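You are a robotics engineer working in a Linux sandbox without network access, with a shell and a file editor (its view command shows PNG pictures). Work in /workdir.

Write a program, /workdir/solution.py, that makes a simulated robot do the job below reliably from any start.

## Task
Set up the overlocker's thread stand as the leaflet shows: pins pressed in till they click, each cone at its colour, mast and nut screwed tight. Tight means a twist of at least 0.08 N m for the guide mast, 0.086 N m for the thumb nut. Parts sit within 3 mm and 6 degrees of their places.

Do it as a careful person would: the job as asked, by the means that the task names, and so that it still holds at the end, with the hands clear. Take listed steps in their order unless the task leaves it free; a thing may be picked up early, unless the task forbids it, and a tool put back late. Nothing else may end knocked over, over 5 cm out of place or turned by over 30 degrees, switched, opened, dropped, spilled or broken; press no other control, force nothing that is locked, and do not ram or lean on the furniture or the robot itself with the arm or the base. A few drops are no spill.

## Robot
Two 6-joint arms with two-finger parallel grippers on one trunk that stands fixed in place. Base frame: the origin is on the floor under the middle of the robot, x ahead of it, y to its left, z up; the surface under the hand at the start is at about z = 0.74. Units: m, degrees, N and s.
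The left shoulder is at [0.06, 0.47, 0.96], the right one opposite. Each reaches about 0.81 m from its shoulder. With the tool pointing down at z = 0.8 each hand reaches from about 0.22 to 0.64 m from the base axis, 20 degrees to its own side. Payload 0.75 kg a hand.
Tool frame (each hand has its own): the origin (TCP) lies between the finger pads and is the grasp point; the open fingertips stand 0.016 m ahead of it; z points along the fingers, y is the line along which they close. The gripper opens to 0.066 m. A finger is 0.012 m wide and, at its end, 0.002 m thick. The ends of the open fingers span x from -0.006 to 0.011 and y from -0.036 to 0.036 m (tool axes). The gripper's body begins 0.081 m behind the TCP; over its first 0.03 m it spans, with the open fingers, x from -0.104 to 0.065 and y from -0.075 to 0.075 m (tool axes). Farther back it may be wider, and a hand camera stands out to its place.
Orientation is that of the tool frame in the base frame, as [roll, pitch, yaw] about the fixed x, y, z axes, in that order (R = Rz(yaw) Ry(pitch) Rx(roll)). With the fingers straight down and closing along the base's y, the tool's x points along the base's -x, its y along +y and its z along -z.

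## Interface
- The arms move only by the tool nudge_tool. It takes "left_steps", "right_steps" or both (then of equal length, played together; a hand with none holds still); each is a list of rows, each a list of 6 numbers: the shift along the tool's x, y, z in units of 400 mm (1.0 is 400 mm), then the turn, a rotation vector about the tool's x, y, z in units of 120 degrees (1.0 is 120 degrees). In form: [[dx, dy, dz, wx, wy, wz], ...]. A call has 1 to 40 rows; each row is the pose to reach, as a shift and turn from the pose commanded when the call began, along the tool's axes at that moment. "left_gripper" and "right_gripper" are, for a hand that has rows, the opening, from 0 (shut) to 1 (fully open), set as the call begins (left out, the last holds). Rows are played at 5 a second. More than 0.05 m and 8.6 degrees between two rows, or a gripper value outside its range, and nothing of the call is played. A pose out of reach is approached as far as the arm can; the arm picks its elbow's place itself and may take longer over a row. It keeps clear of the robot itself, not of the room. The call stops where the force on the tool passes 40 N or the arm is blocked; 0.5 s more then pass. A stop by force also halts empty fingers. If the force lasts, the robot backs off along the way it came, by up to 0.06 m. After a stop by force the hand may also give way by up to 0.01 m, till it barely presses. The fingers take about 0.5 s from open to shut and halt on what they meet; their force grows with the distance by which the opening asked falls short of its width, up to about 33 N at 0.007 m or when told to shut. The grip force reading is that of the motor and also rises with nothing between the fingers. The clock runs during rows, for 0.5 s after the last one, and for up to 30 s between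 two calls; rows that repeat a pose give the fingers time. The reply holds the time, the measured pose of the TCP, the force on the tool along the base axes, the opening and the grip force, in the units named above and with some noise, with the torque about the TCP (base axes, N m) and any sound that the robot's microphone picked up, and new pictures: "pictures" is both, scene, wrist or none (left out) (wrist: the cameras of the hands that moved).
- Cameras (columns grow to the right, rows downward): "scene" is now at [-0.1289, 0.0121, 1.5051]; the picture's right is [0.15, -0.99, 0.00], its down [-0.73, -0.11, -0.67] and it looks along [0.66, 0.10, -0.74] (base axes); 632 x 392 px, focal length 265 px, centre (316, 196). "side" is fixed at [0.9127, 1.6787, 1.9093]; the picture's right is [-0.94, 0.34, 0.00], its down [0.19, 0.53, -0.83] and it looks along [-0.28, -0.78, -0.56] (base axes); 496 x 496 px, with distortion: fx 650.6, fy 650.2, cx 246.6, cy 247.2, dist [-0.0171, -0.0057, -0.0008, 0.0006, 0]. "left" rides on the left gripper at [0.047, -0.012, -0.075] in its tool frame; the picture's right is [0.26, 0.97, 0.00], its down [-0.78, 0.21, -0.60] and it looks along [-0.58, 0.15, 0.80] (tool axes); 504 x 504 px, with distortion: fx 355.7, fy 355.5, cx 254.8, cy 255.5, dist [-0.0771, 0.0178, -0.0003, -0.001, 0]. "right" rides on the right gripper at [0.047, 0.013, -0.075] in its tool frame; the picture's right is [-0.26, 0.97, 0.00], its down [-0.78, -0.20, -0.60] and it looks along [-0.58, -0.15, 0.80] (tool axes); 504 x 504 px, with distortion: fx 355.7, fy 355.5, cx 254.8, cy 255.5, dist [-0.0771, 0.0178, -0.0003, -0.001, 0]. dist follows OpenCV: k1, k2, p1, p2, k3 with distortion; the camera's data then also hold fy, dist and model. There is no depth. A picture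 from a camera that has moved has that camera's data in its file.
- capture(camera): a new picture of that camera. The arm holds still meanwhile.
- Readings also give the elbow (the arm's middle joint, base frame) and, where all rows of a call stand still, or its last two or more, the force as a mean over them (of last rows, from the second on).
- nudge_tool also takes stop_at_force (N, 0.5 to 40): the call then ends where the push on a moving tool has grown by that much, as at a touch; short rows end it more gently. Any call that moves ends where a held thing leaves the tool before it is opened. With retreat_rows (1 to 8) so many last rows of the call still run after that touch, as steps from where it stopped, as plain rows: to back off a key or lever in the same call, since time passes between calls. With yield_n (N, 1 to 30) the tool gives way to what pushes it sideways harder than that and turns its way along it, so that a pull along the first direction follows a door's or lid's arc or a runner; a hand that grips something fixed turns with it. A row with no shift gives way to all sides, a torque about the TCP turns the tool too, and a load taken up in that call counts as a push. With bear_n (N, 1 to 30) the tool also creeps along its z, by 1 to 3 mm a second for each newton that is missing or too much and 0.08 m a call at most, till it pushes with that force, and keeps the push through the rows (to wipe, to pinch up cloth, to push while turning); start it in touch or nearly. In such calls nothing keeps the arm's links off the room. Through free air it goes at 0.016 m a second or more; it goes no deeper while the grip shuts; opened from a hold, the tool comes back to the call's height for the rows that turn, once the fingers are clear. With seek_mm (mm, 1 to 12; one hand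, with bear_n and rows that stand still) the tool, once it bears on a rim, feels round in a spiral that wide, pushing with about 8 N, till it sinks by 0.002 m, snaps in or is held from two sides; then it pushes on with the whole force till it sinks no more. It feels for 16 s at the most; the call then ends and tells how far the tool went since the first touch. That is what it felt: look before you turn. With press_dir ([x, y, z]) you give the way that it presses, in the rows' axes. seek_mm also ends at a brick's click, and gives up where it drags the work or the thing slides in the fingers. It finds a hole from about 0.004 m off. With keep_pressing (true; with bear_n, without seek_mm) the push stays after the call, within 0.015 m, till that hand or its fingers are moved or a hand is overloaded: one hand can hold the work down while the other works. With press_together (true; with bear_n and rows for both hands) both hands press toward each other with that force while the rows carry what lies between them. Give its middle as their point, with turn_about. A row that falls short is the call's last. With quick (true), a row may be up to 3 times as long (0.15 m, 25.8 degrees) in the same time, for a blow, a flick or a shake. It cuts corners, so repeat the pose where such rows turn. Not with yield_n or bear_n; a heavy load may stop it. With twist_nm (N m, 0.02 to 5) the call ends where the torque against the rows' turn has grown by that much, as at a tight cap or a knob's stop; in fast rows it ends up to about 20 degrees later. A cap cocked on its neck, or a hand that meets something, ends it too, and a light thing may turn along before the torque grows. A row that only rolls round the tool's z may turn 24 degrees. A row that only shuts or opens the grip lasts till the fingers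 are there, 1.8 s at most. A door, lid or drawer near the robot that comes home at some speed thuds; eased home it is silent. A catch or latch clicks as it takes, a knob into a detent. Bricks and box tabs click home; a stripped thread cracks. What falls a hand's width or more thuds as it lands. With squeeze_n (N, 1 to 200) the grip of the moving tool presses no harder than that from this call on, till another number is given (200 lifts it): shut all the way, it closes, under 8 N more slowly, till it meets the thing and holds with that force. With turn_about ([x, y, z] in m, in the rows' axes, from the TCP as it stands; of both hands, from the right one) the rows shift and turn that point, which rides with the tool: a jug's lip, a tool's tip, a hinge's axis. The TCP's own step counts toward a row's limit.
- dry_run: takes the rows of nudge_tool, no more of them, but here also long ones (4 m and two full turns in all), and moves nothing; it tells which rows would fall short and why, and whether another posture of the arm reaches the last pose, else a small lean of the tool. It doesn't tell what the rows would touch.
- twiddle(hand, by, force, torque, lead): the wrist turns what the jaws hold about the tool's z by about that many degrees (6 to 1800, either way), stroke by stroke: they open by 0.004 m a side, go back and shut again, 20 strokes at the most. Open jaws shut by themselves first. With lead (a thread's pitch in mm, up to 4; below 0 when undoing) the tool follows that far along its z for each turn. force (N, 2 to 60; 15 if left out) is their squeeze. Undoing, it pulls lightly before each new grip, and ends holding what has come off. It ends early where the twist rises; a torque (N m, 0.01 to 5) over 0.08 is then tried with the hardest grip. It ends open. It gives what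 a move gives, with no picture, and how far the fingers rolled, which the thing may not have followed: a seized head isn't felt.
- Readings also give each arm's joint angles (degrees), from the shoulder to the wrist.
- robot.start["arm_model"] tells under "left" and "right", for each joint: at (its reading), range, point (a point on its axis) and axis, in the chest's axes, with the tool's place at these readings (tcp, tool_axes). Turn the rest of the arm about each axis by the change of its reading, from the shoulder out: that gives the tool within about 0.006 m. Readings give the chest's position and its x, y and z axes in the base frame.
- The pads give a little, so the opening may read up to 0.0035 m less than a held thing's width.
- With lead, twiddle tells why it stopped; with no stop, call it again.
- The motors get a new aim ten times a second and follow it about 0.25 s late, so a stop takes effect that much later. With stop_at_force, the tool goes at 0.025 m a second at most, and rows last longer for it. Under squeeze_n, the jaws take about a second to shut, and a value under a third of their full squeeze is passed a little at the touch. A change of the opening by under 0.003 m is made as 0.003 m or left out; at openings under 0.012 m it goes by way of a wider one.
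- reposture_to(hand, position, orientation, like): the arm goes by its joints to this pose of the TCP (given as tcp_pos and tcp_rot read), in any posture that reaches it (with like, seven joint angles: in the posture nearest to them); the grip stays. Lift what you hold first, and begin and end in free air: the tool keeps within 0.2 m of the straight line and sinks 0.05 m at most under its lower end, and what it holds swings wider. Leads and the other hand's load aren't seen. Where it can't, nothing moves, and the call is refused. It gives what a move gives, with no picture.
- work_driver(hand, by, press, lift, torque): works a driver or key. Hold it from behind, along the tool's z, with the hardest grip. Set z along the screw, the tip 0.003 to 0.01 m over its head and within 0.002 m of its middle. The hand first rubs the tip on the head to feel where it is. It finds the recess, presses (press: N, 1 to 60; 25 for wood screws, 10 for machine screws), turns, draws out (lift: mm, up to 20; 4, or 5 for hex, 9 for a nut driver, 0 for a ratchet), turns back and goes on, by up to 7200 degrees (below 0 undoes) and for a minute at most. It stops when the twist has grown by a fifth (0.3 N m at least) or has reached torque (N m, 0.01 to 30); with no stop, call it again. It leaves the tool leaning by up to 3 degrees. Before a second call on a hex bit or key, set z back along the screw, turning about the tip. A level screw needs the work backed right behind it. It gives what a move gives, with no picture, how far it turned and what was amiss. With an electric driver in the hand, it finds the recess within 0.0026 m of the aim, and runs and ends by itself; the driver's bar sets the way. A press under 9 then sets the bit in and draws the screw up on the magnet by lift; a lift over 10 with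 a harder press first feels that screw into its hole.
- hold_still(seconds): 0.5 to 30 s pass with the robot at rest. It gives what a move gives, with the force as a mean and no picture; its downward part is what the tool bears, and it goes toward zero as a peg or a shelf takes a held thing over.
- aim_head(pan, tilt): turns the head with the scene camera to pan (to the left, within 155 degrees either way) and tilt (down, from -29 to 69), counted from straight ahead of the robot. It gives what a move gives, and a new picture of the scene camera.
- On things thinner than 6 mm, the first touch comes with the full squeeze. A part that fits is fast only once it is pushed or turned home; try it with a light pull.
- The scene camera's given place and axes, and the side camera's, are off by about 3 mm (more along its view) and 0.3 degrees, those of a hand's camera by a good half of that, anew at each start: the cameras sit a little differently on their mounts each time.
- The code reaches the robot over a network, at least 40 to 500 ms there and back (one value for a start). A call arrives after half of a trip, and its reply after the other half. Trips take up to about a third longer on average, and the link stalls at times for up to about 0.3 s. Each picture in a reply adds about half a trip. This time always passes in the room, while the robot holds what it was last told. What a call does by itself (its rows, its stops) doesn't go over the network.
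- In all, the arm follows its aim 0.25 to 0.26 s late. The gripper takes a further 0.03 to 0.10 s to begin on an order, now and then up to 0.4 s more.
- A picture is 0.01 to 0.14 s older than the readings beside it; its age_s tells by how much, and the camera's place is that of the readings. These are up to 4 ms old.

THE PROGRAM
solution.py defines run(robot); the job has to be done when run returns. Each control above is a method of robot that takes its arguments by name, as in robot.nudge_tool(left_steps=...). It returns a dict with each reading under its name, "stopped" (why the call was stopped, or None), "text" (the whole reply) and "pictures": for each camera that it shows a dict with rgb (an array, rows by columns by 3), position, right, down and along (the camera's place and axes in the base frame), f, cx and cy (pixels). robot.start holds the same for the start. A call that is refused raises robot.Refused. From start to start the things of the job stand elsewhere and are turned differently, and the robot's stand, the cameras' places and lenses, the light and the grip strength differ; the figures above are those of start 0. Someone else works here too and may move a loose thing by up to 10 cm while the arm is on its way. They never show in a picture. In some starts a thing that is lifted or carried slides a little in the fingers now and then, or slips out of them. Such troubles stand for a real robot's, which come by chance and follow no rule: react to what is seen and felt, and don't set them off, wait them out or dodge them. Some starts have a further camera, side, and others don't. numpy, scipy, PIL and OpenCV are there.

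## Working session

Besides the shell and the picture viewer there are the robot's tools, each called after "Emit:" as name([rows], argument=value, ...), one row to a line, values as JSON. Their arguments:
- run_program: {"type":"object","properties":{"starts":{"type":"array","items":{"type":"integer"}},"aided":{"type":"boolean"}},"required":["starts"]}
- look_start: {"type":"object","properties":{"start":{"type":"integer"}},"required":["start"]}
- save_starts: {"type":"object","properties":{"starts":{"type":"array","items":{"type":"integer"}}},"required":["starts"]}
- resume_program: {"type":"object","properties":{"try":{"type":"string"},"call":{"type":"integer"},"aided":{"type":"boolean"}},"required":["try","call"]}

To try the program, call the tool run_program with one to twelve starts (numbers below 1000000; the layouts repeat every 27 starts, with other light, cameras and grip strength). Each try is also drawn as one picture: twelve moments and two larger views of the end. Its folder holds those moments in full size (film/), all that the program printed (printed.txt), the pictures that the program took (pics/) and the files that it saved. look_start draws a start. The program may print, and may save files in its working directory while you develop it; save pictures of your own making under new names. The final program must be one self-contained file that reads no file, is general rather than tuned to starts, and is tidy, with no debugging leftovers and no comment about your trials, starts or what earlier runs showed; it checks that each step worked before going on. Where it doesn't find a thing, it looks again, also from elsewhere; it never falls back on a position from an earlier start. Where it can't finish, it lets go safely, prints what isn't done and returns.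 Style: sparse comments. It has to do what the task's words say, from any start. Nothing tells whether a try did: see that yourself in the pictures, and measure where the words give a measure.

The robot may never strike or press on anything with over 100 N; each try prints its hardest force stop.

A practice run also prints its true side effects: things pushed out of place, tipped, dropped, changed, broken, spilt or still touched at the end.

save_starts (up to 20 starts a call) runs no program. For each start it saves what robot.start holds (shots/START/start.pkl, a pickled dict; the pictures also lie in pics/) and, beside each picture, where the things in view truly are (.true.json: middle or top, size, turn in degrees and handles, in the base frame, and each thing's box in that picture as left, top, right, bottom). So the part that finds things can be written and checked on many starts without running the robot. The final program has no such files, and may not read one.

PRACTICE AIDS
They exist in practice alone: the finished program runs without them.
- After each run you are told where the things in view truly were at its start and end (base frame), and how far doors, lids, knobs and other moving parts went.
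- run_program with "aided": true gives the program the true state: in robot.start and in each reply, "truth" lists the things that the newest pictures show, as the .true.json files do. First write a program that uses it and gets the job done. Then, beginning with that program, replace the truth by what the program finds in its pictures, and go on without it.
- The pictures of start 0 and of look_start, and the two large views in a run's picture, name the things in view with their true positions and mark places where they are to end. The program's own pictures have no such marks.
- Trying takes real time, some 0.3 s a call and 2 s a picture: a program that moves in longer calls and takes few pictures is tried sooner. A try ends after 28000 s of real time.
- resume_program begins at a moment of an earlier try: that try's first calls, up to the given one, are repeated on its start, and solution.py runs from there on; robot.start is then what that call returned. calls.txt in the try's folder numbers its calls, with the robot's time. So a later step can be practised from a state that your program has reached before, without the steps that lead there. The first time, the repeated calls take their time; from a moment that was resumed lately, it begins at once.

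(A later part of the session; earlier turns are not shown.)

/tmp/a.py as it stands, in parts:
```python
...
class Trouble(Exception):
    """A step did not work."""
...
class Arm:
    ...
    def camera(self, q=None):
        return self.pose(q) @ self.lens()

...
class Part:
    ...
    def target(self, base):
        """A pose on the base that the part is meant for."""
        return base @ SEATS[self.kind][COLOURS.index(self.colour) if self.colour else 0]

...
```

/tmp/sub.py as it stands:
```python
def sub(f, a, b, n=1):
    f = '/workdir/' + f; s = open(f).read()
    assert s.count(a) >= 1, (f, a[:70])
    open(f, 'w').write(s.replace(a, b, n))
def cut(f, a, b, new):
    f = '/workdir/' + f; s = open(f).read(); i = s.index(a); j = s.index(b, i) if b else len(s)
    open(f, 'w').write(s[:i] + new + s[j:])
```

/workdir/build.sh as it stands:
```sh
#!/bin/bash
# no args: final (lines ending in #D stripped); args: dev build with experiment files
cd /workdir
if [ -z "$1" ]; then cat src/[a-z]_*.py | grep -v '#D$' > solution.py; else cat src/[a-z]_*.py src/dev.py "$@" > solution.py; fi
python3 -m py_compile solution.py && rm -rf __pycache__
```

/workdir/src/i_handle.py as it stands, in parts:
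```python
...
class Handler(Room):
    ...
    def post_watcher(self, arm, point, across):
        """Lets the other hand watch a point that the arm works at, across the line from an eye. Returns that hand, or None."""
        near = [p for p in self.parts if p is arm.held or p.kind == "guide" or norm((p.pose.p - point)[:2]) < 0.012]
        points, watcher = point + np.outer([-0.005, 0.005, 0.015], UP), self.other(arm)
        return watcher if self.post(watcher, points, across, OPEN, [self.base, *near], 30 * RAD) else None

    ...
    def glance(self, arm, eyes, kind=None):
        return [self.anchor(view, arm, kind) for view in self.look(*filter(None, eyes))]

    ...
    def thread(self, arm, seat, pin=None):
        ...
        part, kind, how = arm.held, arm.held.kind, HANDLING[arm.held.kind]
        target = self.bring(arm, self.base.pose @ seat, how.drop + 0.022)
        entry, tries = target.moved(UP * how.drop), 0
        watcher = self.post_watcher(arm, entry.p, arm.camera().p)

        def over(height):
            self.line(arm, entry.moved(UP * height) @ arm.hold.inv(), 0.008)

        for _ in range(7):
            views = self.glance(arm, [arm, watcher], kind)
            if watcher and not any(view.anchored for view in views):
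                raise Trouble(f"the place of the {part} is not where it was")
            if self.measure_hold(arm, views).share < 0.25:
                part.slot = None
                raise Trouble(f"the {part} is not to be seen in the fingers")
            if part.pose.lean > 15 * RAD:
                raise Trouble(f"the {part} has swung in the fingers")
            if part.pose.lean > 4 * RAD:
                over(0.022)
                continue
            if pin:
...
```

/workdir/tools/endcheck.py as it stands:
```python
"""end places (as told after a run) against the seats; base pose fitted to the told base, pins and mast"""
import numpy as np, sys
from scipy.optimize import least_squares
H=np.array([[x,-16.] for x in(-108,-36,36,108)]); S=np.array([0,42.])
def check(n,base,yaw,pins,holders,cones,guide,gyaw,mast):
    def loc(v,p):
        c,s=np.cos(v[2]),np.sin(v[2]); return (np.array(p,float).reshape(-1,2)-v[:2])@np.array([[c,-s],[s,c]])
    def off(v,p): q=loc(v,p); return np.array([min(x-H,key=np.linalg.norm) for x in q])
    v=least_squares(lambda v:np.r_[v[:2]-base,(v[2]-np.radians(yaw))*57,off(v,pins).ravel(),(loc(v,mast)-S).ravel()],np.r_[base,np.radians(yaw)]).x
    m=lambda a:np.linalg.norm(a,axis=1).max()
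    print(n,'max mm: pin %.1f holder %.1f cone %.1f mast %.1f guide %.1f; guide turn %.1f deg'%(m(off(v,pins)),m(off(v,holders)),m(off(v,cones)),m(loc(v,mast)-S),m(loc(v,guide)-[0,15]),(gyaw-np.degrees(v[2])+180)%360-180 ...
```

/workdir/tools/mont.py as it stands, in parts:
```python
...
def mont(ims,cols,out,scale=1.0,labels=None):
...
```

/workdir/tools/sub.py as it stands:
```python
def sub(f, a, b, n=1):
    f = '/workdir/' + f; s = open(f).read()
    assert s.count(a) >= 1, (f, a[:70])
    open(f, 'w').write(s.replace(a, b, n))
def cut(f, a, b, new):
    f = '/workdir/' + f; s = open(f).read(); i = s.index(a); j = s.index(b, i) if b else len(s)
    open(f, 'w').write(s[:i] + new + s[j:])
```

View /workdir/runs/081_start117/film.png

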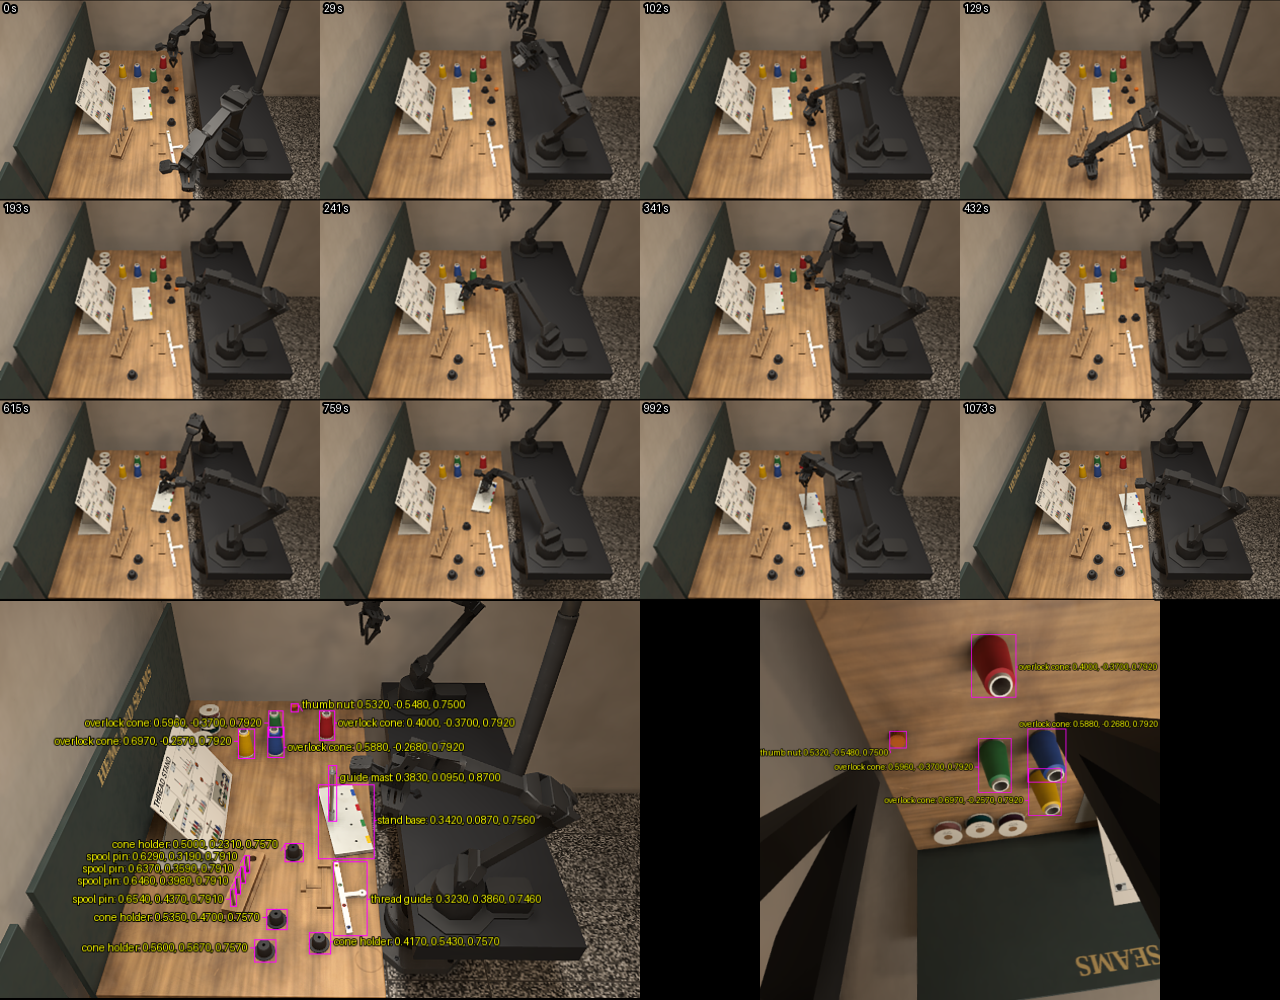

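```bash
cd /workdir && ./build.sh && python3 - <<'E'
import sys; sys.path.insert(0,'/workdir/tools')
from endcheck import check
D={116:((401,76),-43,[(311,138),(416,40),(469,-9),(364,89)],[(312,138),(364,89),(416,40),(470,-8)],(411,88),-43,(429,107)),
118:((434,90),57,[(388,-9),(507,172),(467,111),(428,51)],[(388,-8),(428,52),(466,113),(508,171)],(421,98),57,(399,113)),
119:((376,75),-32,[(460,4),(337,80),(398,42),(275,117)],[(277,117),(338,81),(399,43),(460,6)],(384,88),-32,(398,110)),
120:((365,85),-65,[(306,177),(366,46),(396,-19),(336,111)],[(306,178),(335,112),(366,46),(396,-18)],(379,92),-65,(403,103)),
121:((405,-35),-178,[(297,-23),(369,-21),(441,-18),(513,-15)],[(513,-14),(440,-18),(368,-20),(297,-23)],(406,-51),-177,(407,-77)),
122:((366,63),-54,[(290,142),(416,-34),(374,25),(332,83)],[(289,142),(331,83),(374,25),(416,-33)],(378,73),-56,(400,88)),
123:((381,21),18,[(420,16),(283,-27),(489,38),(351,-5)],[(283,-27),(351,-5),(420,17),(490,38)],(376,36),17,(368,61))}
for n,(b,y,p,c,g,gy,m) in D.items(): check(n,b,y,p,p,c,g,gy,m)
E
cat tools/endpics.py; python3 tools/endpics.py 079
```

```text
116 max mm: pin 0.4 holder 0.4 cone 1.5 mast 0.4 guide 0.8; guide turn -0.1 deg
118 max mm: pin 0.5 holder 0.5 cone 2.1 mast 0.0 guide 0.6; guide turn 0.3 deg
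119 max mm: pin 0.6 holder 0.6 cone 1.8 mast 0.3 guide 0.8; guide turn -0.5 deg
120 max mm: pin 0.5 holder 0.5 cone 1.4 mast 0.5 guide 0.4; guide turn 0.3 deg
121 max mm: pin 0.5 holder 0.5 cone 1.2 mast 0.1 guide 0.8; guide turn 0.9 deg
122 max mm: pin 0.3 holder 0.3 cone 1.0 mast 0.2 guide 1.0; guide turn -1.7 deg
123 max mm: pin 0.5 holder 0.5 cone 1.3 mast 0.3 guide 0.9; guide turn -0.5 deg
"""endpics.py run : crop round the stand in the last film frame, and the program's last wrist picture"""
import sys,glob,cv2,numpy as np,os
tiles=[]
for d in sorted(glob.glob('/workdir/runs/%s_*'%sys.argv[1])):
    f=cv2.imread(d+'/film.png')[600:,:640]
    m=(f[...,0]>235)&(f[...,2]>235)&(f[...,1]<40); y,x=np.nonzero(m)
    a=cv2.imread(sorted(glob.glob(d+'/film/*.png'))[-1]); k=a.shape[1]/640
    cx,cy=int(np.median(x)*k),int(np.median(y)*k); r=int(70*k)
    a=cv2.copyMakeBorder(a,r,r,r,r,cv2.BORDER_CONSTANT)[cy:cy+2*r,cx:cx+2*r]
    a=cv2.resize(a,(320,320),interpolation=cv2.INTER_CUBIC)
    p=sorted(glob.glob(d+'/pics/*.png'),key=lambda s:int(os.path.basename(s).split('_')[0]))[-1]
    b=cv2.resize(cv2.imread(p),(320,320),interpolation=cv2.INTER_AREA)[::-1,::-1]
    t=np.ascontiguousarray(np.hstack([a,b])); cv2.putText(t,d.split('start')[-1],(5,22),0,0.8,(0,255,255),2); tiles.append(t)
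if len(tiles)%2: tiles.append(tiles[0]*0)
cv2.imwrite('/workdir/v/end_%s.png'%sys.argv[1],np.vstack([np.hstack(tiles[i:i+2]) for i in range(0,len(tiles),2)]))
```

View /workdir/v/end_079.png

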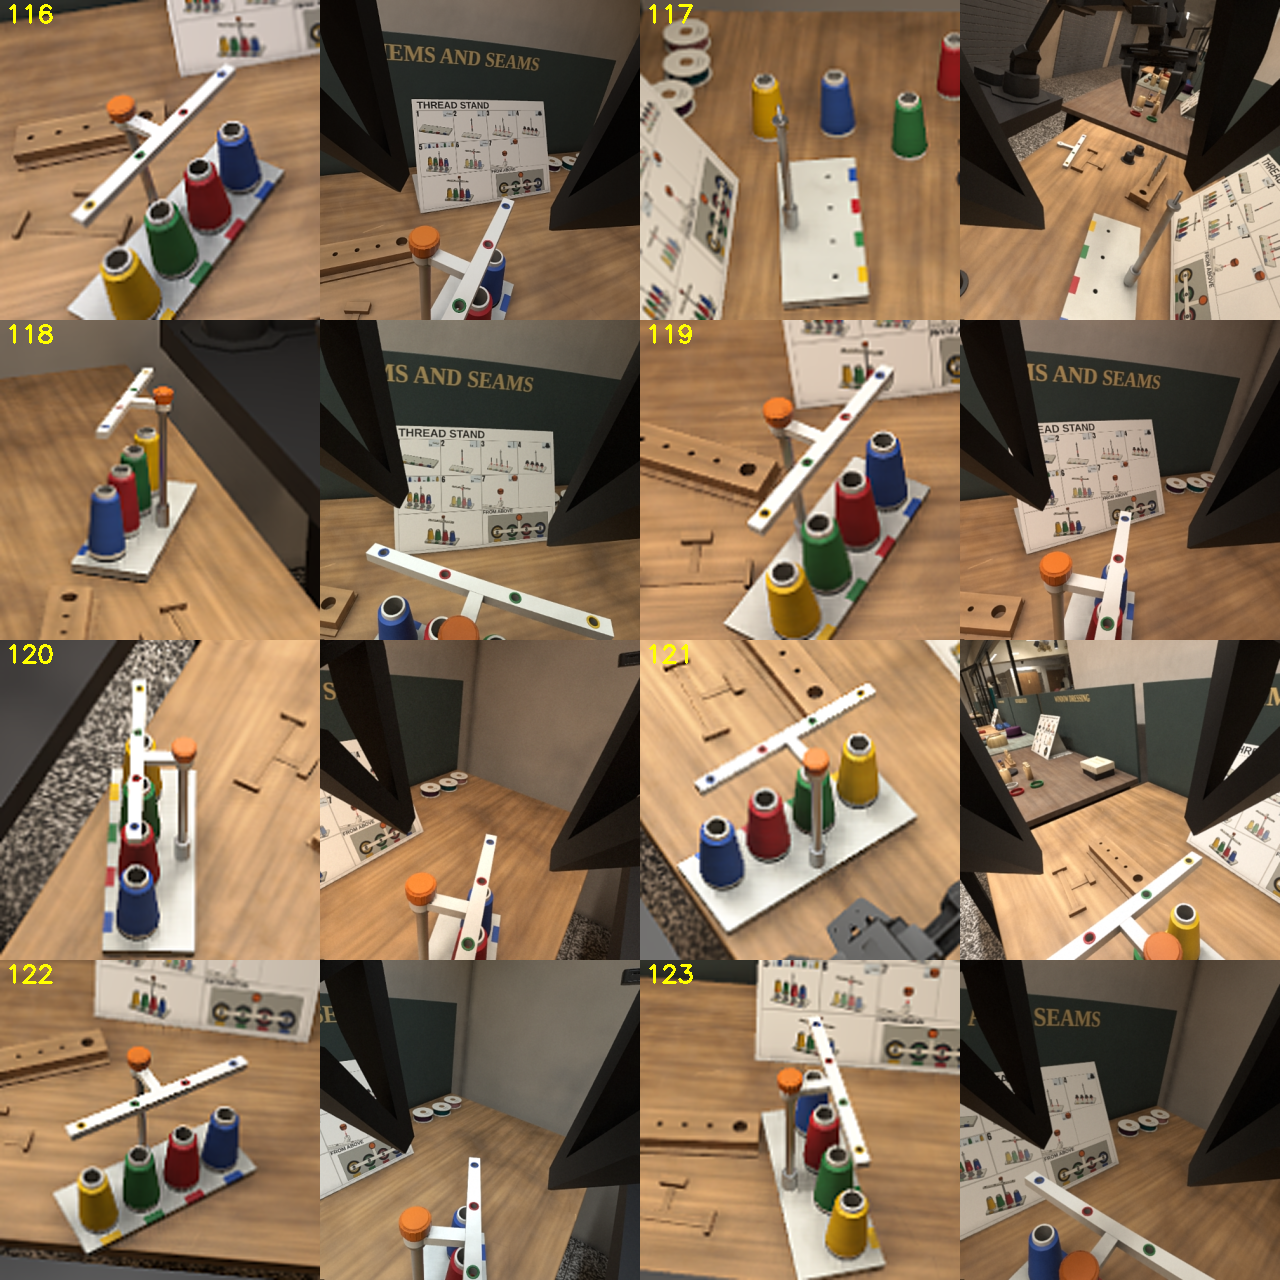

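```bash
cd /workdir && for r in 079_start116 079_start119 062_start105; do echo $r; grep -n reposture runs/$r/calls.txt | tr '\n' ';'; echo; ls runs/$r/pics | grep png | wc -l; ls runs/$r/pics | grep png | tail -3; done; cat src/c_view.py | sed -n 1,221p
```

```text
079_start116
1:1 1.7 s reposture_to;2:2 4.3 s reposture_to;793:793 1837.5 s reposture_to;794:794 1838.3 s reposture_to;
178
988_left.png
988_right.png
990_left.png
079_start119
1:1 2.8 s reposture_to;2:2 5.6 s reposture_to;27:27 105.8 s reposture_to;28:28 106.8 s reposture_to;788:788 2119.4 s reposture_to;789:789 2120.4 s reposture_to;
193
962_right.png
973_left.png
973_right.png
062_start105
1:1 2.5 s reposture_to;2:2 5.4 s reposture_to;69:69 176.8 s reposture_to;70:70 177.8 s reposture_to;754:754 1890.0 s reposture_to;755:755 1891.0 s reposture_to;
189
980_left.png
980_right.png
983_left.png
# ---------------------------------------------------------------- pictures

class View:
    """A picture, with the pose of its camera worked out from the arm's current calibration."""

    def __init__(self, picture, arm, other):
        self.rgb = picture["rgb"]
        self.K = np.array([[picture["f"], 0, picture["cx"]], [0, picture.get("fy", picture["f"]), picture["cy"]], [0, 0, 1]])
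        self.dist = np.array(picture.get("dist", np.zeros(5)), float)
        self.arm, self.q, self.opening = arm, arm.q.copy(), arm.opening
        self.tools = {hand: hand.pose() for hand in (arm, other)}
        self.maps, self.anchored = {}, False
        self.update()

    def update(self):
        self.pose = self.arm.camera(self.q)

    def project(self, points):
        c = (np.asarray(points, float) - self.pose.p) @ self.pose.R
        xy = np.clip(c[..., :2] / np.maximum(c[..., 2:], 1e-3), -1.5, 1.5)
        x, y = xy[..., 0], xy[..., 1]
        r2 = x * x + y * y
        k1, k2, p1, p2, k3 = self.dist
        g = 1 + r2 * (k1 + r2 * (k2 + r2 * k3))
        u = x * g + 2 * p1 * x * y + p2 * (r2 + 2 * x * x)
        v = y * g + p1 * (r2 + 2 * y * y) + 2 * p2 * x * y
        return np.stack([self.K[0, 0] * u + self.K[0, 2], self.K[1, 1] * v + self.K[1, 2]], -1)

    def map(self, kind):
        image = self.maps[kind] if kind in self.maps else np.ascontiguousarray(MAPS[kind](self), np.float32)
        if kind in ("free", "rgb", "white", "tone", "grain"):
            self.maps[kind] = image
        return image

    def without(self, points, margin):
        """A copy in which all is left out that lies behind the points' outline."""
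        view, free = copy(self), self.map("free").copy()
        outline = cv2.convexHull(self.project(points).astype(np.int32))
        width = int(2 * margin * self.K[0, 0] / norm(points[0] - self.pose.p)) + 1
        cv2.polylines(cv2.fillConvexPoly(free, outline, 0), [outline], True, 0, width)
        view.maps = {"free": free}
        return view

    def carried(self, arm):
        """A copy that has moved with an arm's tool since the picture was taken, and so shows its load where it is now."""
        self.map("free")
        view = copy(self)
        view.pose = arm.pose() @ self.tools[arm].inv() @ self.pose
        return view

    def sample(self, kind, pixels):
        grid = pixels.reshape(-1, 2).astype(np.float32)
        n = len(grid)
        grid = np.resize(grid, (n // 1024 + 1, 1024, 2))
        image = self.map(kind)
        out = cv2.remap(image, grid, None, cv2.INTER_LINEAR, borderValue=0)
        return out.reshape(grid.shape[0] * 1024, -1)[:n].reshape(pixels.shape[:-1] + image.shape[2:])


def behind_platform(eye, ways):
    """Which of the ways from the eye lead into the platform."""
    return (eye[0] < PLATFORM[0]) & (ways @ cross(PLATFORM - eye, [0, 1, 0]) < 0)


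def free_map(view):
    """1 where the picture is not covered by the hand's own fingers or the platform."""
    v, u = np.indices(view.rgb.shape[:2])
    free = np.uint8(~behind_platform(view.pose.p, np.dstack([u, v, np.ones_like(u)]) @ (view.pose.R @ np.linalg.inv(view.K)).T))
    tool = view.arm.pose(view.q)
    for side in (1, -1):
        outline = view.project(tool((FINGER[:12] + [0, view.opening / 2, 0]) * [1, side, 1]))
        border, foot = len(free) * (0.5 + 0.6 * side), view.project(tool([0.02, side * (view.opening / 2 + 0.005), -0.06]))
        outline = np.vstack([outline, foot, [border, outline[8:, 1].min()], [border, 2 * len(free)]])
        cv2.fillConvexPoly(free, cv2.convexHull(outline.round().astype(np.int32)), 0)
    return cv2.erode(free, np.ones((7, 7), np.uint8), borderValue=0)


def table_tones(view):
    pixels = view.project(GRID[35:120:3, 45:-45:3] + UP * TABLE)
    return view.sample("log", pixels)[view.sample("free", pixels) > 0.9]


def tint_of(tones):
    return tones[..., [0, 2]] - tones[..., 1:2]


def tone_map(view):
    """Redness, blueness and brightness of each pixel against the table's wood."""
    tones, log = table_tones(view), view.map("log")
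    wood = tones[norm(tint_of(tones) - view.arm.wood) < 0.07, 1]
    light = np.median(wood) if len(wood) > 20 else 4.9
    return np.dstack([tint_of(log) - view.arm.wood, log[..., 1] - light])


def colour_map(name):
    low, high = np.array(TONES[name], np.float32).T
    return lambda view: np.clip(np.minimum(view.map("tone") - low, high - view.map("tone")).min(2) * 15 + 0.5, 0, 1)


def grain_map(view):
    """The direction of edges as a doubled angle, longer the clearer the edge."""
    dx, dy = (cv2.Sobel(view.map("log"), cv2.CV_32F, *d, scale=0.125) for d in ((1, 0), (0, 1)))
    xx, xy, yy = (dx * dx).sum(2), (dx * dy).sum(2), (dy * dy).sum(2)
    return np.dstack([xx - yy, 2 * xy]) * (view.map("free") / (xx + yy + 0.005))[..., None]


TONES = {
    "yellow": ((-0.3, 0.28), (-5, -0.6), (-1.2, 1)), "green": ((-3, -0.6), (-1, 0.05), (-1.8, 1)),
    "red": ((0.62, 3), (-0.1, 1), (-3, 0.3)), "blue": ((-2, -0.3), (0.58, 2), (-2, 0.5)),
    "nut": ((0.16, 0.6), (-1, 0.03), (-0.7, 0.6)), "holder": ((-0.32, 0.02), (0.08, 0.45), (-3, -0.3)),
    "plastic": ((-0.38, -0.12), (0.17, 0.48), (0.05, 2)), "wood": ((-0.07, 0.08), (-0.14, 0.1), (-0.8, 0.8)),
    "steel": ((-0.45, -0.05), (0.06, 0.55), (-1.6, 0.1)),
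}
MAPS = {
    "free": free_map,
    "rgb": lambda v: cv2.GaussianBlur(v.rgb.astype(np.float32), (0, 0), 0.6),
    "log": lambda v: np.log(v.map("rgb") + 4),
    "white": lambda v: cv2.GaussianBlur(255 * (v.rgb.min(2) / 200) ** 1.6, (0, 0), 0.6),
    "tone": tone_map,
    "grain": lambda v: cv2.GaussianBlur(grain_map(v), (0, 0), 0.8),
    "busy": lambda v: norm(v.map("grain")) > 0.5,
    **{name: colour_map(name) for name in TONES},
}
CELL = 0.004
GRID = np.stack(np.meshgrid(np.arange(0.14, 0.84, CELL), np.arange(-0.68, 0.68, CELL), 0, indexing="ij"), -1)[:, :, 0]


def segment(a, b, n):
    """Points and tangents of an edge. Seen from the camera, the thing lies to the tangent's left."""
    a, b = np.array(a, float), np.array(b, float)
    return np.hstack([a + ((np.arange(n) + 0.5) / n)[:, None] * (b - a), np.tile(unit(b - a), (n, 1))])


def circle(centre, radius, n, way=1):
    a = (np.arange(n) + 0.5) * 2 * np.pi / n
    out = np.c_[np.cos(a), np.sin(a), np.zeros(n)]
    return np.hstack([centre + radius * out, way * cross(UP, out)])


def find_edges(view, kind, pose, edges, reach):
    """Looks across each edge of a model for the step in the map: pixels, inward normals, strengths."""
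    points = pose(edges[:, :3])
    u = view.project(points)
    t = unit(view.project(points + edges[:, 3:] @ pose.R.T * 1e-4) - u)
    n = np.c_[t[:, 1], -t[:, 0]]
    s = np.arange(-reach - 1, reach + 1.1, 0.5)
    line = u[:, None] + s[:, None] * n[:, None]
    values = sum(view.sample(kind, line + k * t[:, None]) for k in (-1, 0, 1)) / 3
    free = view.sample("free", line) > 0.99
    step, s = values[:, 4:] - values[:, :-4], s[2:-2]
    step = (norm(step) if step.ndim == 3 else step) * (free[:, 4:] & free[:, :-4])
    peak = (step[:, 1:-1] >= step[:, :-2]) & (step[:, 1:-1] > step[:, 2:]) & (step[:, :-2] * step[:, 2:] != 0)
    k = np.argmax(peak * step[:, 1:-1] * np.exp(-0.8 * (s[1:-1] / reach) ** 2), 1) + 1
    i = np.arange(len(k))
    a, b, c = step[i, k - 1], step[i, k], step[i, k + 1]
    offset = s[k] + 0.5 * np.clip(0.5 * (a - c) / np.minimum(a - 2 * b + c, -1e-6), -1, 1)
    ground = values[i, k + 2]
    ground = (norm(ground) if ground.ndim == 2 else np.abs(ground)) + 15
    return u + n * offset[:, None], n, np.maximum(b, 0) * peak[i, k - 1] / ground, free[:, len(s) // 2 + 2]


def search(model, views, pose, changes):
    """The pose, changed by the one of the given shifts and turns under which the model's edges show best."""
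    score, count = 0, 1
    for view in views:
        edges = model(pose.inv()(view.pose.p))[1]
        edges = edges[::len(edges) // 100 + 1]
        points = pose(edges[:, :3])
        t = unit(view.project(points + edges[:, 3:] @ pose.R.T * 1e-4) - view.project(points))
        across = np.c_[t[:, 1] ** 2 - t[:, 0] ** 2, -2 * t[:, 0] * t[:, 1]]
        pixels = view.project(points + changes[:, None, :3] + cross(changes[:, None, 3:], points - pose.p))
        score = score + (view.sample("grain", pixels) * across).sum((1, 2))
        count += view.sample("free", pixels).sum(1).max()
    best = changes[np.argmax(score)]
    return pose.moved(best[:3], best[3:]), np.max(score) / count


def lattice(*spans):
    """All combinations of changes; a span is (direction of six numbers, reach, step)."""
    steps = [np.arange(-int(reach / step), int(reach / step) + 1) * step for _, reach, step in spans]
    return np.stack(np.meshgrid(*steps), -1).reshape(-1, len(spans)) @ np.array([s[0] for s in spans], float)


class Fit:
    """Fits a thing's pose to the edges in some views. Spread is the prior's, in shift and turn."""

    def __init__(self, model, views, pose, spread, reaches=(8, 4, 2.5), faint=0.06):
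        prior, spread = pose, np.maximum(spread, 1e-6)
        for reach in reaches:
            found = []
            for view in views:
                kind, edges = model(pose.inv()(view.pose.p))
                pixels, normals, strength, shown = find_edges(view, kind, pose, edges, reach)
                found.append((view, edges[shown, :3], pixels[shown], normals[shown], strength[shown]))
            trust = np.concatenate([np.clip(f[4] / faint - 1, 0, 1) for f in found])
            for scale in (reach / 2, reach / 3, reach / 4, reach / 5):
                miss, J = self.misses(found, pose)
                scale = max(scale, 0.6)
                w = trust / (1 + (miss / scale) ** 2) ** 2
                self.info = J.T @ (J * w[:, None])
                pull = (2 * scale / spread) ** 2
                d = np.linalg.solve(self.info + np.diag(pull), pull * pose.to(prior) - J.T @ (w * miss))
                pose = pose.moved(d[:3], d[3:])
        miss = self.misses(found, pose)[0]
        good = (np.abs(miss) < 1) & (trust > 0.3)
        self.pose, self.count, self.share = pose, int(good.sum()), good.sum() / max(len(good), 1)
        self.doubt = np.sqrt(np.diag(np.linalg.inv(self.info + np.diag(1 / spread ** 2))))  #D

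    @staticmethod
    def misses(found, pose):
        misses, rows = [], []
        for view, local, pixels, normals, _ in found:
            points = pose(local)
            u = view.project(points[None] + np.vstack([np.zeros(3), np.eye(3) * 1e-5])[:, None])
            along = (u * normals).sum(-1)
            slope = (along[1:] - along[0]).T / 1e-5
            misses.append(along[0] - (pixels * normals).sum(-1))
            rows.append(np.hstack([slope, cross(points - pose.p, slope)]))
        return np.concatenate(misses), np.vstack(rows)
```

```bash
cd /workdir && cat src/e_find.py; cat tools/mont.py
```

```text
# ---------------------------------------------------------------- finding

X, Y, Z, ROLL, PITCH, YAW = np.eye(6)
ON_TABLE = np.array([0.01, 0.01, 0.001, 0.003, 0.003, 0.1])
RACK_FLOOR, RACK_TOP = 0.006, 0.028


def level_map(views, kind, height):
    """A map's mean over the views on a level above the table, and how many views show each cell."""
    total = count = 0
    for view in views:
        pixels = view.project(GRID + UP * (TABLE + height))
        free = view.sample("free", pixels) * np.minimum(1, 0.6 / norm(GRID + UP * TABLE - view.pose.p)) ** 2
        total, count = total + view.sample(kind, pixels) * free, count + free
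    return (total / (count + 0.3)).astype(np.float32), count


def peaks(score, n, apart):
    score, found = score.copy(), []
    for _ in range(n):
        i = np.unravel_index(np.argmax(score), score.shape)
        found.append((score[i], GRID[i]))
        score[norm(GRID - GRID[i]) < apart] = -np.inf
    return found


def match(image, inside, around, reach, yaws=(0,)):
    """How well each cell is the origin of a shape that is set off from its surroundings, and the yaw of that."""
    cells = np.stack(np.meshgrid(*[np.arange(-int(reach / CELL), int(reach / CELL) + 1) * CELL] * 2, 0, indexing="ij"), -1)[:, :, 0]
    scores = []
    for yaw in yaws:
        x, y, _ = np.moveaxis(cells @ rz(yaw), -1, 0)
        a, b = inside(x, y), around(x, y)
        scores.append(cv2.filter2D(image, -1, (a / a.sum() - b / b.sum()).astype(np.float32), borderType=cv2.BORDER_CONSTANT))
    return np.max(scores, 0), np.array(yaws)[np.argmax(scores, 0)]


def cell_of(point):
    return tuple(np.clip(np.round((np.array(point) - GRID[0, 0])[..., :2] / CELL).astype(int), 0, np.array(GRID.shape[:2]) - 1).T)


def shown(view, points):
    return view.sample("free", view.project(points)) > 0.9


def hidden(eye, points, balls):
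    """Which of the points the balls hide from the eye."""
    ways, to = unit(points - eye), balls[:, :3] - eye
    along = ways @ to.T
    off = (to ** 2).sum(1) - along ** 2
    return ((off < (balls[:, 3] + 0.002) ** 2) & (along > 0) & (along < norm(points - eye)[:, None] - 0.008)).any(1)


def share_of(views, colour, points):
    """How much of the points has the colour, over the views that show them."""
    seen = [view.sample(colour, view.project(points))[shown(view, points)] for view in views]
    return np.concatenate(seen).sum() / (sum(map(len, seen)) + 1e-6)


def fit_base_freely(view, guess):
    """The base's pose in all six directions, as an uncalibrated camera sees it."""
    spread = np.r_[[0.03] * 3, [0.06] * 3]
    rough = Fit(base_rim, [view], guess, spread, (20, 12, 8))
    return Fit(base_model, [view], rough.pose, spread, (8, 5, 3, 2.5))


def base_guesses(views):
    def out(x, y):
        return np.maximum(abs(x) - 0.15, abs(y) - 0.06)
    score, yaws = match(level_map(views, "plastic", BASE_TOP)[0], lambda x, y: out(x, y) < -0.005,
                        lambda x, y: abs(out(x, y) - 0.015) < 0.01, 0.19, np.arange(0, 180, 6) * RAD)
    return [flat(*p[:2], yaws[cell_of(p)] + half) for s, p in peaks(score, 2, 0.1) if s > 0.2 for half in (0, np.pi)]


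def sight_base(view, guess=None):
    """A good fit of the bare base in one view, or None."""
    for pose in [guess] if guess else base_guesses([view]):
        if shown(view, pose(BASE_EDGES[:, :3])).mean() > 0.5:
            fit = fit_base_freely(view, pose)
            labels = [share_of([view], c, fit.pose([hole - Y[:3] * 0.038])) for c, hole in zip(COLOURS, HOLES)]
            if fit.count > 110 and fit.share > 0.8 and sum(labels) > 1.5:
                return fit
    return None


def calibrate(arms, sightings, base):
    """Fits both arms' errors and the base's pose to sightings (view, base in the camera, information)."""
    prior = 1 / np.r_[CAL_SPREAD, CAL_SPREAD, 0.05, 0.05, 0.3] ** 2
    floor = np.diag(np.r_[[0.0002] * 3, [0.04 * RAD] * 3] ** 2)
    for round_ in range(8):
        H, g = np.diag(prior), -prior * np.r_[arms[0].cal, arms[1].cal, 0, 0, 0]
        for view, relative, info in sightings:
            view.update()
            seen = view.pose @ relative
            Jc = view.arm.camera_jacobian(view.q)
            Jc[:3] += cross(Jc[3:].T, seen.p - view.pose.p).T
            J = np.zeros((6, len(prior)))
            k = 18 * arms.index(view.arm)
            J[:, k:k + 18] = Jc
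            J[[0, 1, 5], [36, 37, 38]] = -1
            miss = seen.to(base)
            W = np.linalg.inv((0.3 ** 2 * np.linalg.inv(info + np.eye(6)) + floor) * max(1, norm(relative.p) / 0.5) ** 4)
            W /= 1 + (miss @ W @ miss / 24 if round_ > 2 else 0)
            H += J.T @ W @ J
            g += J.T @ W @ miss
        d = np.linalg.solve(H, g)
        arms[0].cal, arms[1].cal = arms[0].cal + d[:18], arms[1].cal + d[18:36]
        base = base.moved(np.r_[d[36:38], 0], UP * d[38])
    return base


def nearest_views(part, views, n=5):
    views = [view for view in views if shown(view, part.balls()[:, :3]).mean() > 0.25]
    return sorted(views, key=lambda view: norm(view.pose.p - part.pose.p))[:n]


def swing(pose, point, axis):
    """The change of a pose that turns it about an axis through the point."""
    return np.r_[cross(axis, pose.p - point), axis]


def slide(way):
    return np.r_[way, 0, 0, 0]


def over_table(part, pose, changes):
    """Those of the changes that do not sink the part into the table, or else the ones that do so least."""
    balls = part.balls(pose)
    lowest = ((changes[:, None, :3] + cross(changes[:, None, 3:], balls[:, :3] - pose.p))[..., 2] + balls[:, 2] - balls[:, 3]).min(1)
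    return changes[lowest >= min(TABLE - 0.002, lowest.max())]


def locate(part, views, reach):
    """Fits a loose part, starting from where it was thought to be."""
    if not (views := nearest_views(part, views)):
        return None
    step = max(reach / 12, norm(views[0].pose.p - part.pose.p) / 250)
    close, spread, pose = [(X, 2 * step, step), (Y, 2 * step, step)], ON_TABLE, part.pose
    model = part.above(RACK_TOP - RACK_FLOOR + 0.002) if part.kind in RODS and not part.fallen else part.model
    pose = search(model, views, pose, lattice((X, reach, step), (Y, reach, step)))[0]
    if part.kind == "guide":
        pose = search(model, views, pose, lattice(*close, (Z, 0.014, 0.0035), (YAW, 0.06, 0.02)))[0]
        return Fit(model, views, pose, np.array([0.01, 0.01, 0.01, 0.15, 0.1, 0.1]), (6, 4, 2.5))
    if part.fallen:
        middle, across = pose(UP * LENGTH[part.kind] / 2), unit(cross(UP, pose.axis))
        angle = 2 * step / max(LENGTH[part.kind], 0.05)
        turns = [(swing(pose, middle, axis), 3 * angle, angle) for axis in (across, cross(across, pose.axis))]
        changes = lattice(*turns, (slide(across), 2 * step, step), (Z, 2 * step, step))
        pose = search(model, views, pose, over_table(part, pose, changes))[0]
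        pose = search(model, views, pose, lattice((slide(pose.axis), 0.02, 0.001)))[0]
        return Fit(model, views, pose, np.r_[[0.002] * 3, [0.05] * 3], (3, 2.5))
    if part.kind in RODS:
        lean = step / LENGTH[part.kind]
        pose = search(model, views, pose, lattice((ROLL + Y * 0.02, 6 * lean, lean), (PITCH - X * 0.02, 6 * lean, lean), *close))[0]
        spread = np.array([0.003, 0.003, 0.001, 0.04, 0.04, 0.1])
    return Fit(model, views, pose, spread, (3, 2.5))


def nut_pose(nut, pose, views, floor):
    """A nut's outline is much the same however it lies, so all ways are tried. Its foot is the end with the hole."""
    views, poses, half = nearest_views(nut, views), [pose], LENGTH["nut"] / 2
    point, shifts = np.r_[pose(UP * half)[:2], TABLE + floor], lattice((X, 0.008, 0.001), (Y, 0.008, 0.001))
    for height, turns in (half, [rz(0)]), (RADIUS["nut"], [rz(yaw * RAD) @ ry(np.pi / 2) for yaw in range(0, 360, 15)]):
        tried = [search(nut.model, views, Pose(point + UP * height, R) @ Pose(-UP * half), shifts) for R in turns]
        poses.append(max(tried, key=lambda t: t[1])[0])
    poses += [pose @ Pose(UP * 2 * half, rx(np.pi)) for pose in poses]

    def merit(fit):
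        foot, facing = fit.pose(shifts[:, :3] / 2), [v for v in views if unit(fit.pose.p - v.pose.p) @ fit.pose.axis > 0.35]
        reds = [view.sample("rgb", view.project(foot))[:, 0] + 1 for view in facing]
        return fit.share - 0.4 * np.median([red.min() / np.percentile(red, 80) for red in reds] or 0.8)

    spread = np.array([0.003, 0.003, 0.001, 0.03, 0.03, 0.2])
    return max((Fit(nut.model, views, pose, spread, (3, 2.5)) for pose in poses), key=merit).pose


def rod_map(views, radius, heights):
    """Where an upright rod's two sides show."""
    total = count = 0
    cells = GRID.astype(np.float32)
    for view in views:
        side = unit(cross(cells - view.pose.p, UP)) * radius
        for height in heights:
            points = cells + UP * (TABLE + height)
            pixels = view.project(points)
            t, wide = unit(view.project(points + UP * 0.002) - pixels), view.project(points + side) - pixels
            across = np.stack([t[..., 1] ** 2 - t[..., 0] ** 2, -2 * t[..., 0] * t[..., 1]], -1)
            weight = view.sample("free", pixels) * np.minimum(1, 0.5 / norm(points - view.pose.p)) ** 2
            total = total + weight * np.minimum(*[(view.sample("grain", pixels + k * wide) * across).sum(-1) for k in (1, -1)])
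            count = count + weight
    return total / (count + len(heights))


def candidates(views, kind, colour, n):
    """The likeliest places of a kind of part, as (score, pose)."""
    if kind == "guide":
        def out(x, y):
            return np.minimum(np.maximum(abs(x) - 0.125, abs(y - BAR) - 0.008), np.maximum(abs(x) - 0.008, abs(y + 0.02) - 0.032))
        score, yaws = match(level_map(views, "plastic", 0.018)[0], lambda x, y: out(x, y) < 0,
                            lambda x, y: abs(out(x, y) - 0.016) < 0.008, 0.17, np.arange(0, 360, 5) * RAD)
        return [(s, flat(*p[:2], yaws[cell_of(p)], TABLE + 0.006)) for s, p in peaks(score, n, 0.04)]
    if kind in ("pin", "mast"):
        score = rod_map(views, 0.004, (0.04, 0.06, 0.08)) if kind == "pin" else rod_map(views, 0.0062, (0.08, 0.13, 0.18))
        return [(s, flat(*p[:2])) for s, p in peaks(score, n, 0.024)]
    return [(s, flat(*p[:2])) for s, p in blobs(views, kind, colour, 0, n)]


def blobs(views, kind, colour, floor, n):
    """Round patches of a part's colour over a floor, as (score, point)."""
    height, inner, outer = {"cone": (0.05, 0.022, 0.045), "holder": (0.012, 0.02, 0.04), "nut": (0.012, 0.012, 0.024)}[kind]
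    score, _ = match(level_map(views, colour or kind, floor + height)[0], lambda x, y: np.hypot(x, y) < inner,
                     lambda x, y: abs(np.hypot(x, y) - outer) < 0.005, outer + 0.006)
    return peaks(score, n, 2 * inner)


def strays(views, kind, colour, open_):
    """The likeliest poses of a part that has fallen somewhere on the open cells, as (score, pose)."""
    half, radius = LENGTH[kind] / 2, {"pin": 0.004, "mast": 0.007, "cone": 0.024}.get(kind, 0.012)
    if kind in ("holder", "nut"):
        ways = [(yaw, lean) for lean in (0, 15, 30, 90, 108, 180) for yaw in range(0, 360, 20 if lean % 180 else 360)]
        spots = [(s, p, 0, floor) for floor in (0.004, BASE_TOP) for s, p in blobs(views, kind, colour, floor, 8) if open_[cell_of(p)]]
    else:
        ways, spots = list(product((0, 180), np.array([84, 90, 96]) + 5 * (kind == "cone"))), []
        for floor in 0.002, 0.012:
            score, yaws = match(level_map(views, colour or "steel", floor + radius)[0],
                                lambda x, y: (abs(x) < half) & (abs(y) <= radius),
                                lambda x, y: (abs(x) < half) & (abs(abs(y) - radius - 0.012) < 0.004),
                                half + 0.02, np.arange(0, 180, 3) * RAD)
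            spots += [(s, p, yaws[cell_of(p)], floor) for s, p in peaks(score * open_, 4, half)]
    found = []
    for score, point, heading, floor in sorted(spots, key=first)[-1 if colour else -4:]:
        middle = point + UP * (TABLE + floor + radius)
        poses = [Pose(middle, rz(heading + yaw * RAD) @ ry(lean * RAD)) @ Pose(-UP * half) for yaw, lean in ways]
        near = nearest_views(part := Part(kind, poses[0]), views, 4)
        shifts = lattice((X, 0.009, 0.003), (Y, 0.009, 0.003), (Z, 0.009, 0.003))
        tried = [search(part.model, near, pose, over_table(part, pose, shifts)) for pose in poses if near]
        found += [(score, pose) for pose, _ in sorted(tried, key=lambda t: -t[1])[:3]]
    return found
import sys,cv2,numpy as np
def mont(ims,cols,out,scale=1.0,labels=None):
    ims=[cv2.imread(i) if isinstance(i,str) else i for i in ims]
    ims=[cv2.resize(i,None,fx=scale,fy=scale,interpolation=cv2.INTER_CUBIC if scale>1 else cv2.INTER_AREA) if scale!=1 else i.copy() for i in ims]
    h=max(i.shape[0] for i in ims); w=max(i.shape[1] for i in ims)
    rows=(len(ims)+cols-1)//cols
    M=np.zeros((rows*h,cols*w,3),np.uint8)
    for k,i in enumerate(ims):
        if i.ndim==2: i=cv2.cvtColor(i,cv2.COLOR_GRAY2BGR)
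        if labels: cv2.putText(i,str(labels[k]),(4,16),cv2.FONT_HERSHEY_SIMPLEX,0.5,(0,255,255),1)
        M[k//cols*h:k//cols*h+i.shape[0],k%cols*w:k%cols*w+i.shape[1]]=i
    cv2.imwrite(out,M)
if __name__=='__main__':
    mont(sys.argv[4:],int(sys.argv[2]),sys.argv[1],float(sys.argv[3]),[s.split('/')[-1][:-4] if 'shots' not in s else s.split('/')[1] for s in sys.argv[4:]])
```

```bash
cd /workdir && python3 - <<'E'
import glob,os,sys
sys.path.insert(0,'tools'); from mont import mont
fs=[];L=[]
for r,c in (('079_start116',793),('079_start119',788),('062_start105',754)):
    ps=sorted(glob.glob(f'runs/{r}/pics/*.png'),key=lambda s:int(os.path.basename(s).split('_')[0]))
    ps=[p for p in ps if int(os.path.basename(p).split('_')[0])<c][-4:]
    fs+=ps; L+=[r[-3:]+' '+os.path.basename(p) for p in ps]
mont(fs,4,'v/anchor_fail.png',0.75,L)
E
```

```text
(no output)
```

View /workdir/v/anchor_fail.png

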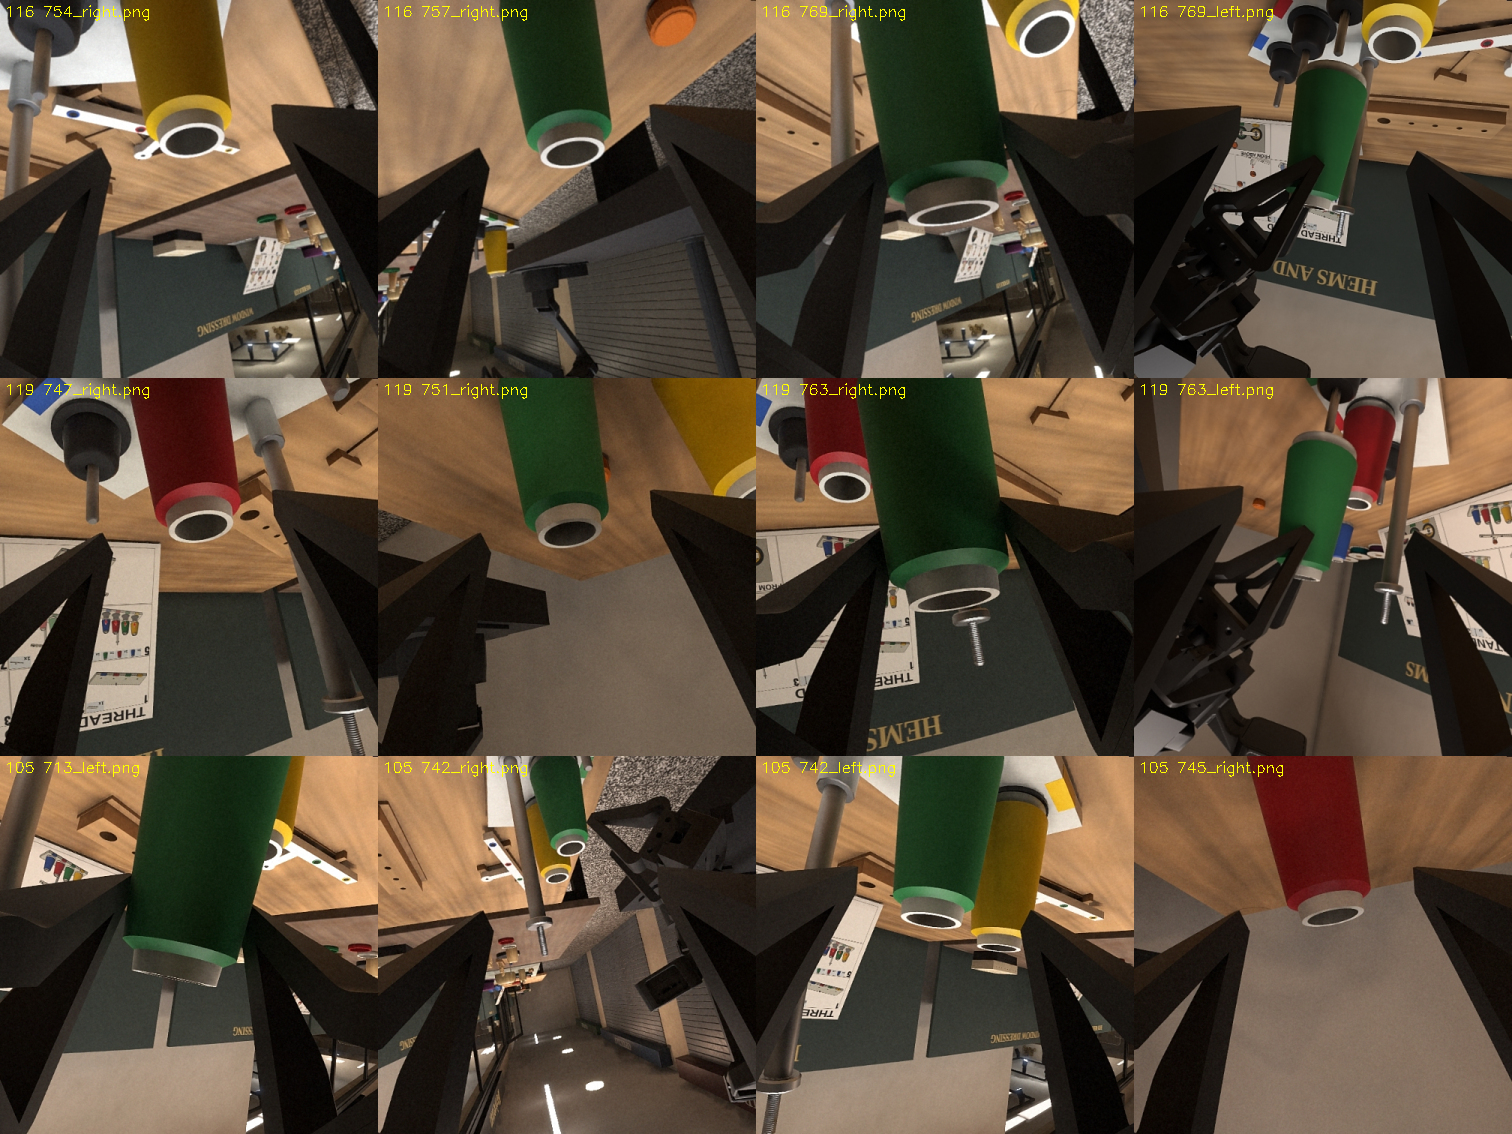

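```bash
cd /workdir && python3 - <<'E'
import sys; sys.path.insert(0,'tools')
from sub import sub
sub('src/i_handle.py','''        for _ in range(7):
            views = self.glance(arm, [arm, watcher], kind)
            if watcher and not any(view.anchored for view in views):
                raise Trouble(f"the place of the {part} is not where it was")
''','''        for look in range(7):
            views = self.glance(arm, [arm, watcher], kind)
            if watcher and not any(view.anchored for view in views):
                if look == 0 and self.post_watcher(arm, (entry.p + target.p) / 2, arm.camera().p):
                    continue
                raise Trouble(f"the place of the {part} is not where it was")
''')
E
grep -h -B1 -A3 "put cone 4" runs/071_start*/out.txt | head -5; for f in runs/071_start*/out.txt runs/060_start*/out.txt; do awk '/STEP put cone/{c=$4; n=0} /STEP put guide/{c=""} c!="" && /anchor/ && n<2 {printf "%s:%s/%s ", c,$3,$4; n++} END{print ""}' $f; done
```

```text
CHECKPOINT cone3 679 1661.7
STEP put cone 4 of 4 in its place
fetch cone 3 [0.0] 1661.7
pick blue cone right tilt 25 (97, np.float64(0.86), array([-0.45,  0.02,  1.16]), 'T:1.5,1.0,z-1.5,tilt0/0.1') 0.9999997
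    kept 59
1:62/0.98 1:31/0.97 2:0/0.0 2:68/0.99 3:16/0.94 3:28/0.93 4:40/1.0 4:16/1.0 
1:0/0.0 1:23/0.92 2:4/0.67 2:20/1.0 3:8/1.0 3:12/0.86 3:5/0.71 3:45/1.0 4:50/0.96 4:55/1.0 
1:0/0.0 1:99/0.99 2:23/0.96 2:54/0.98 3:18/0.95 3:24/1.0 4:61/0.97 4:14/1.0 
1:66/1.0 1:35/1.0 2:0/0.0 2:75/1.0 3:20/1.0 3:30/1.0 4:57/0.98 4:19/1.0 

1:27/1.0 1:48/1.0 2:2/1.0 2:57/1.0 3:35/0.85 3:29/1.0 4:18/1.0 4:3/1.0 
1:41/0.98 1:59/1.0 2:3/1.0 2:57/0.92 3:3/1.0 3:74/0.99 4:18/1.0 4:12/0.92 
1:10/1.0 1:99/0.99 2:15/1.0 2:37/0.95 3:5/1.0 3:24/1.0 4:15/0.94 4:2/1.0 
1:23/0.85 1:72/0.99 2:11/1.0 2:49/0.98 3:24/1.0 3:28/0.97 4:25/0.66 4:26/1.0 
1:0/0.0 1:21/0.95 2:9/1.0 2:26/1.0 3:14/0.88 3:19/1.0 4:29/1.0 4:15/1.0 
1:16/0.67 1:39/1.0 2:0/0.0 2:60/1.0 3:0/0.0 3:45/1.0 4:6/0.6 4:15/0.94 
1:37/0.97 1:28/1.0 2:0/0.0 2:51/1.0 3:8/0.8 3:34/1.0 4:53/1.0 4:15/0.94 
1:0/0.0 1:26/1.0 2:0/0.0 2:38/0.95 3:15/1.0 3:46/0.98 4:65/0.97 4:54/1.0 
1:65/1.0 1:27/1.0 2:0/0.0 2:67/0.99 3:21/0.95 3:27/0.93 4:40/0.98 4:17/1.0 
1:40/1.0 1:25/1.0 2:34/1.0 2:44/1.0 3:64/1.0 3:15/0.94 4:22/0.96 4:82/1.0 
1:4/0.8 1:30/0.94 2:0/0.0 2:27/0.96 3:32/1.0 3:41/1.0 4:72/0.99 4:46/0.98 
```

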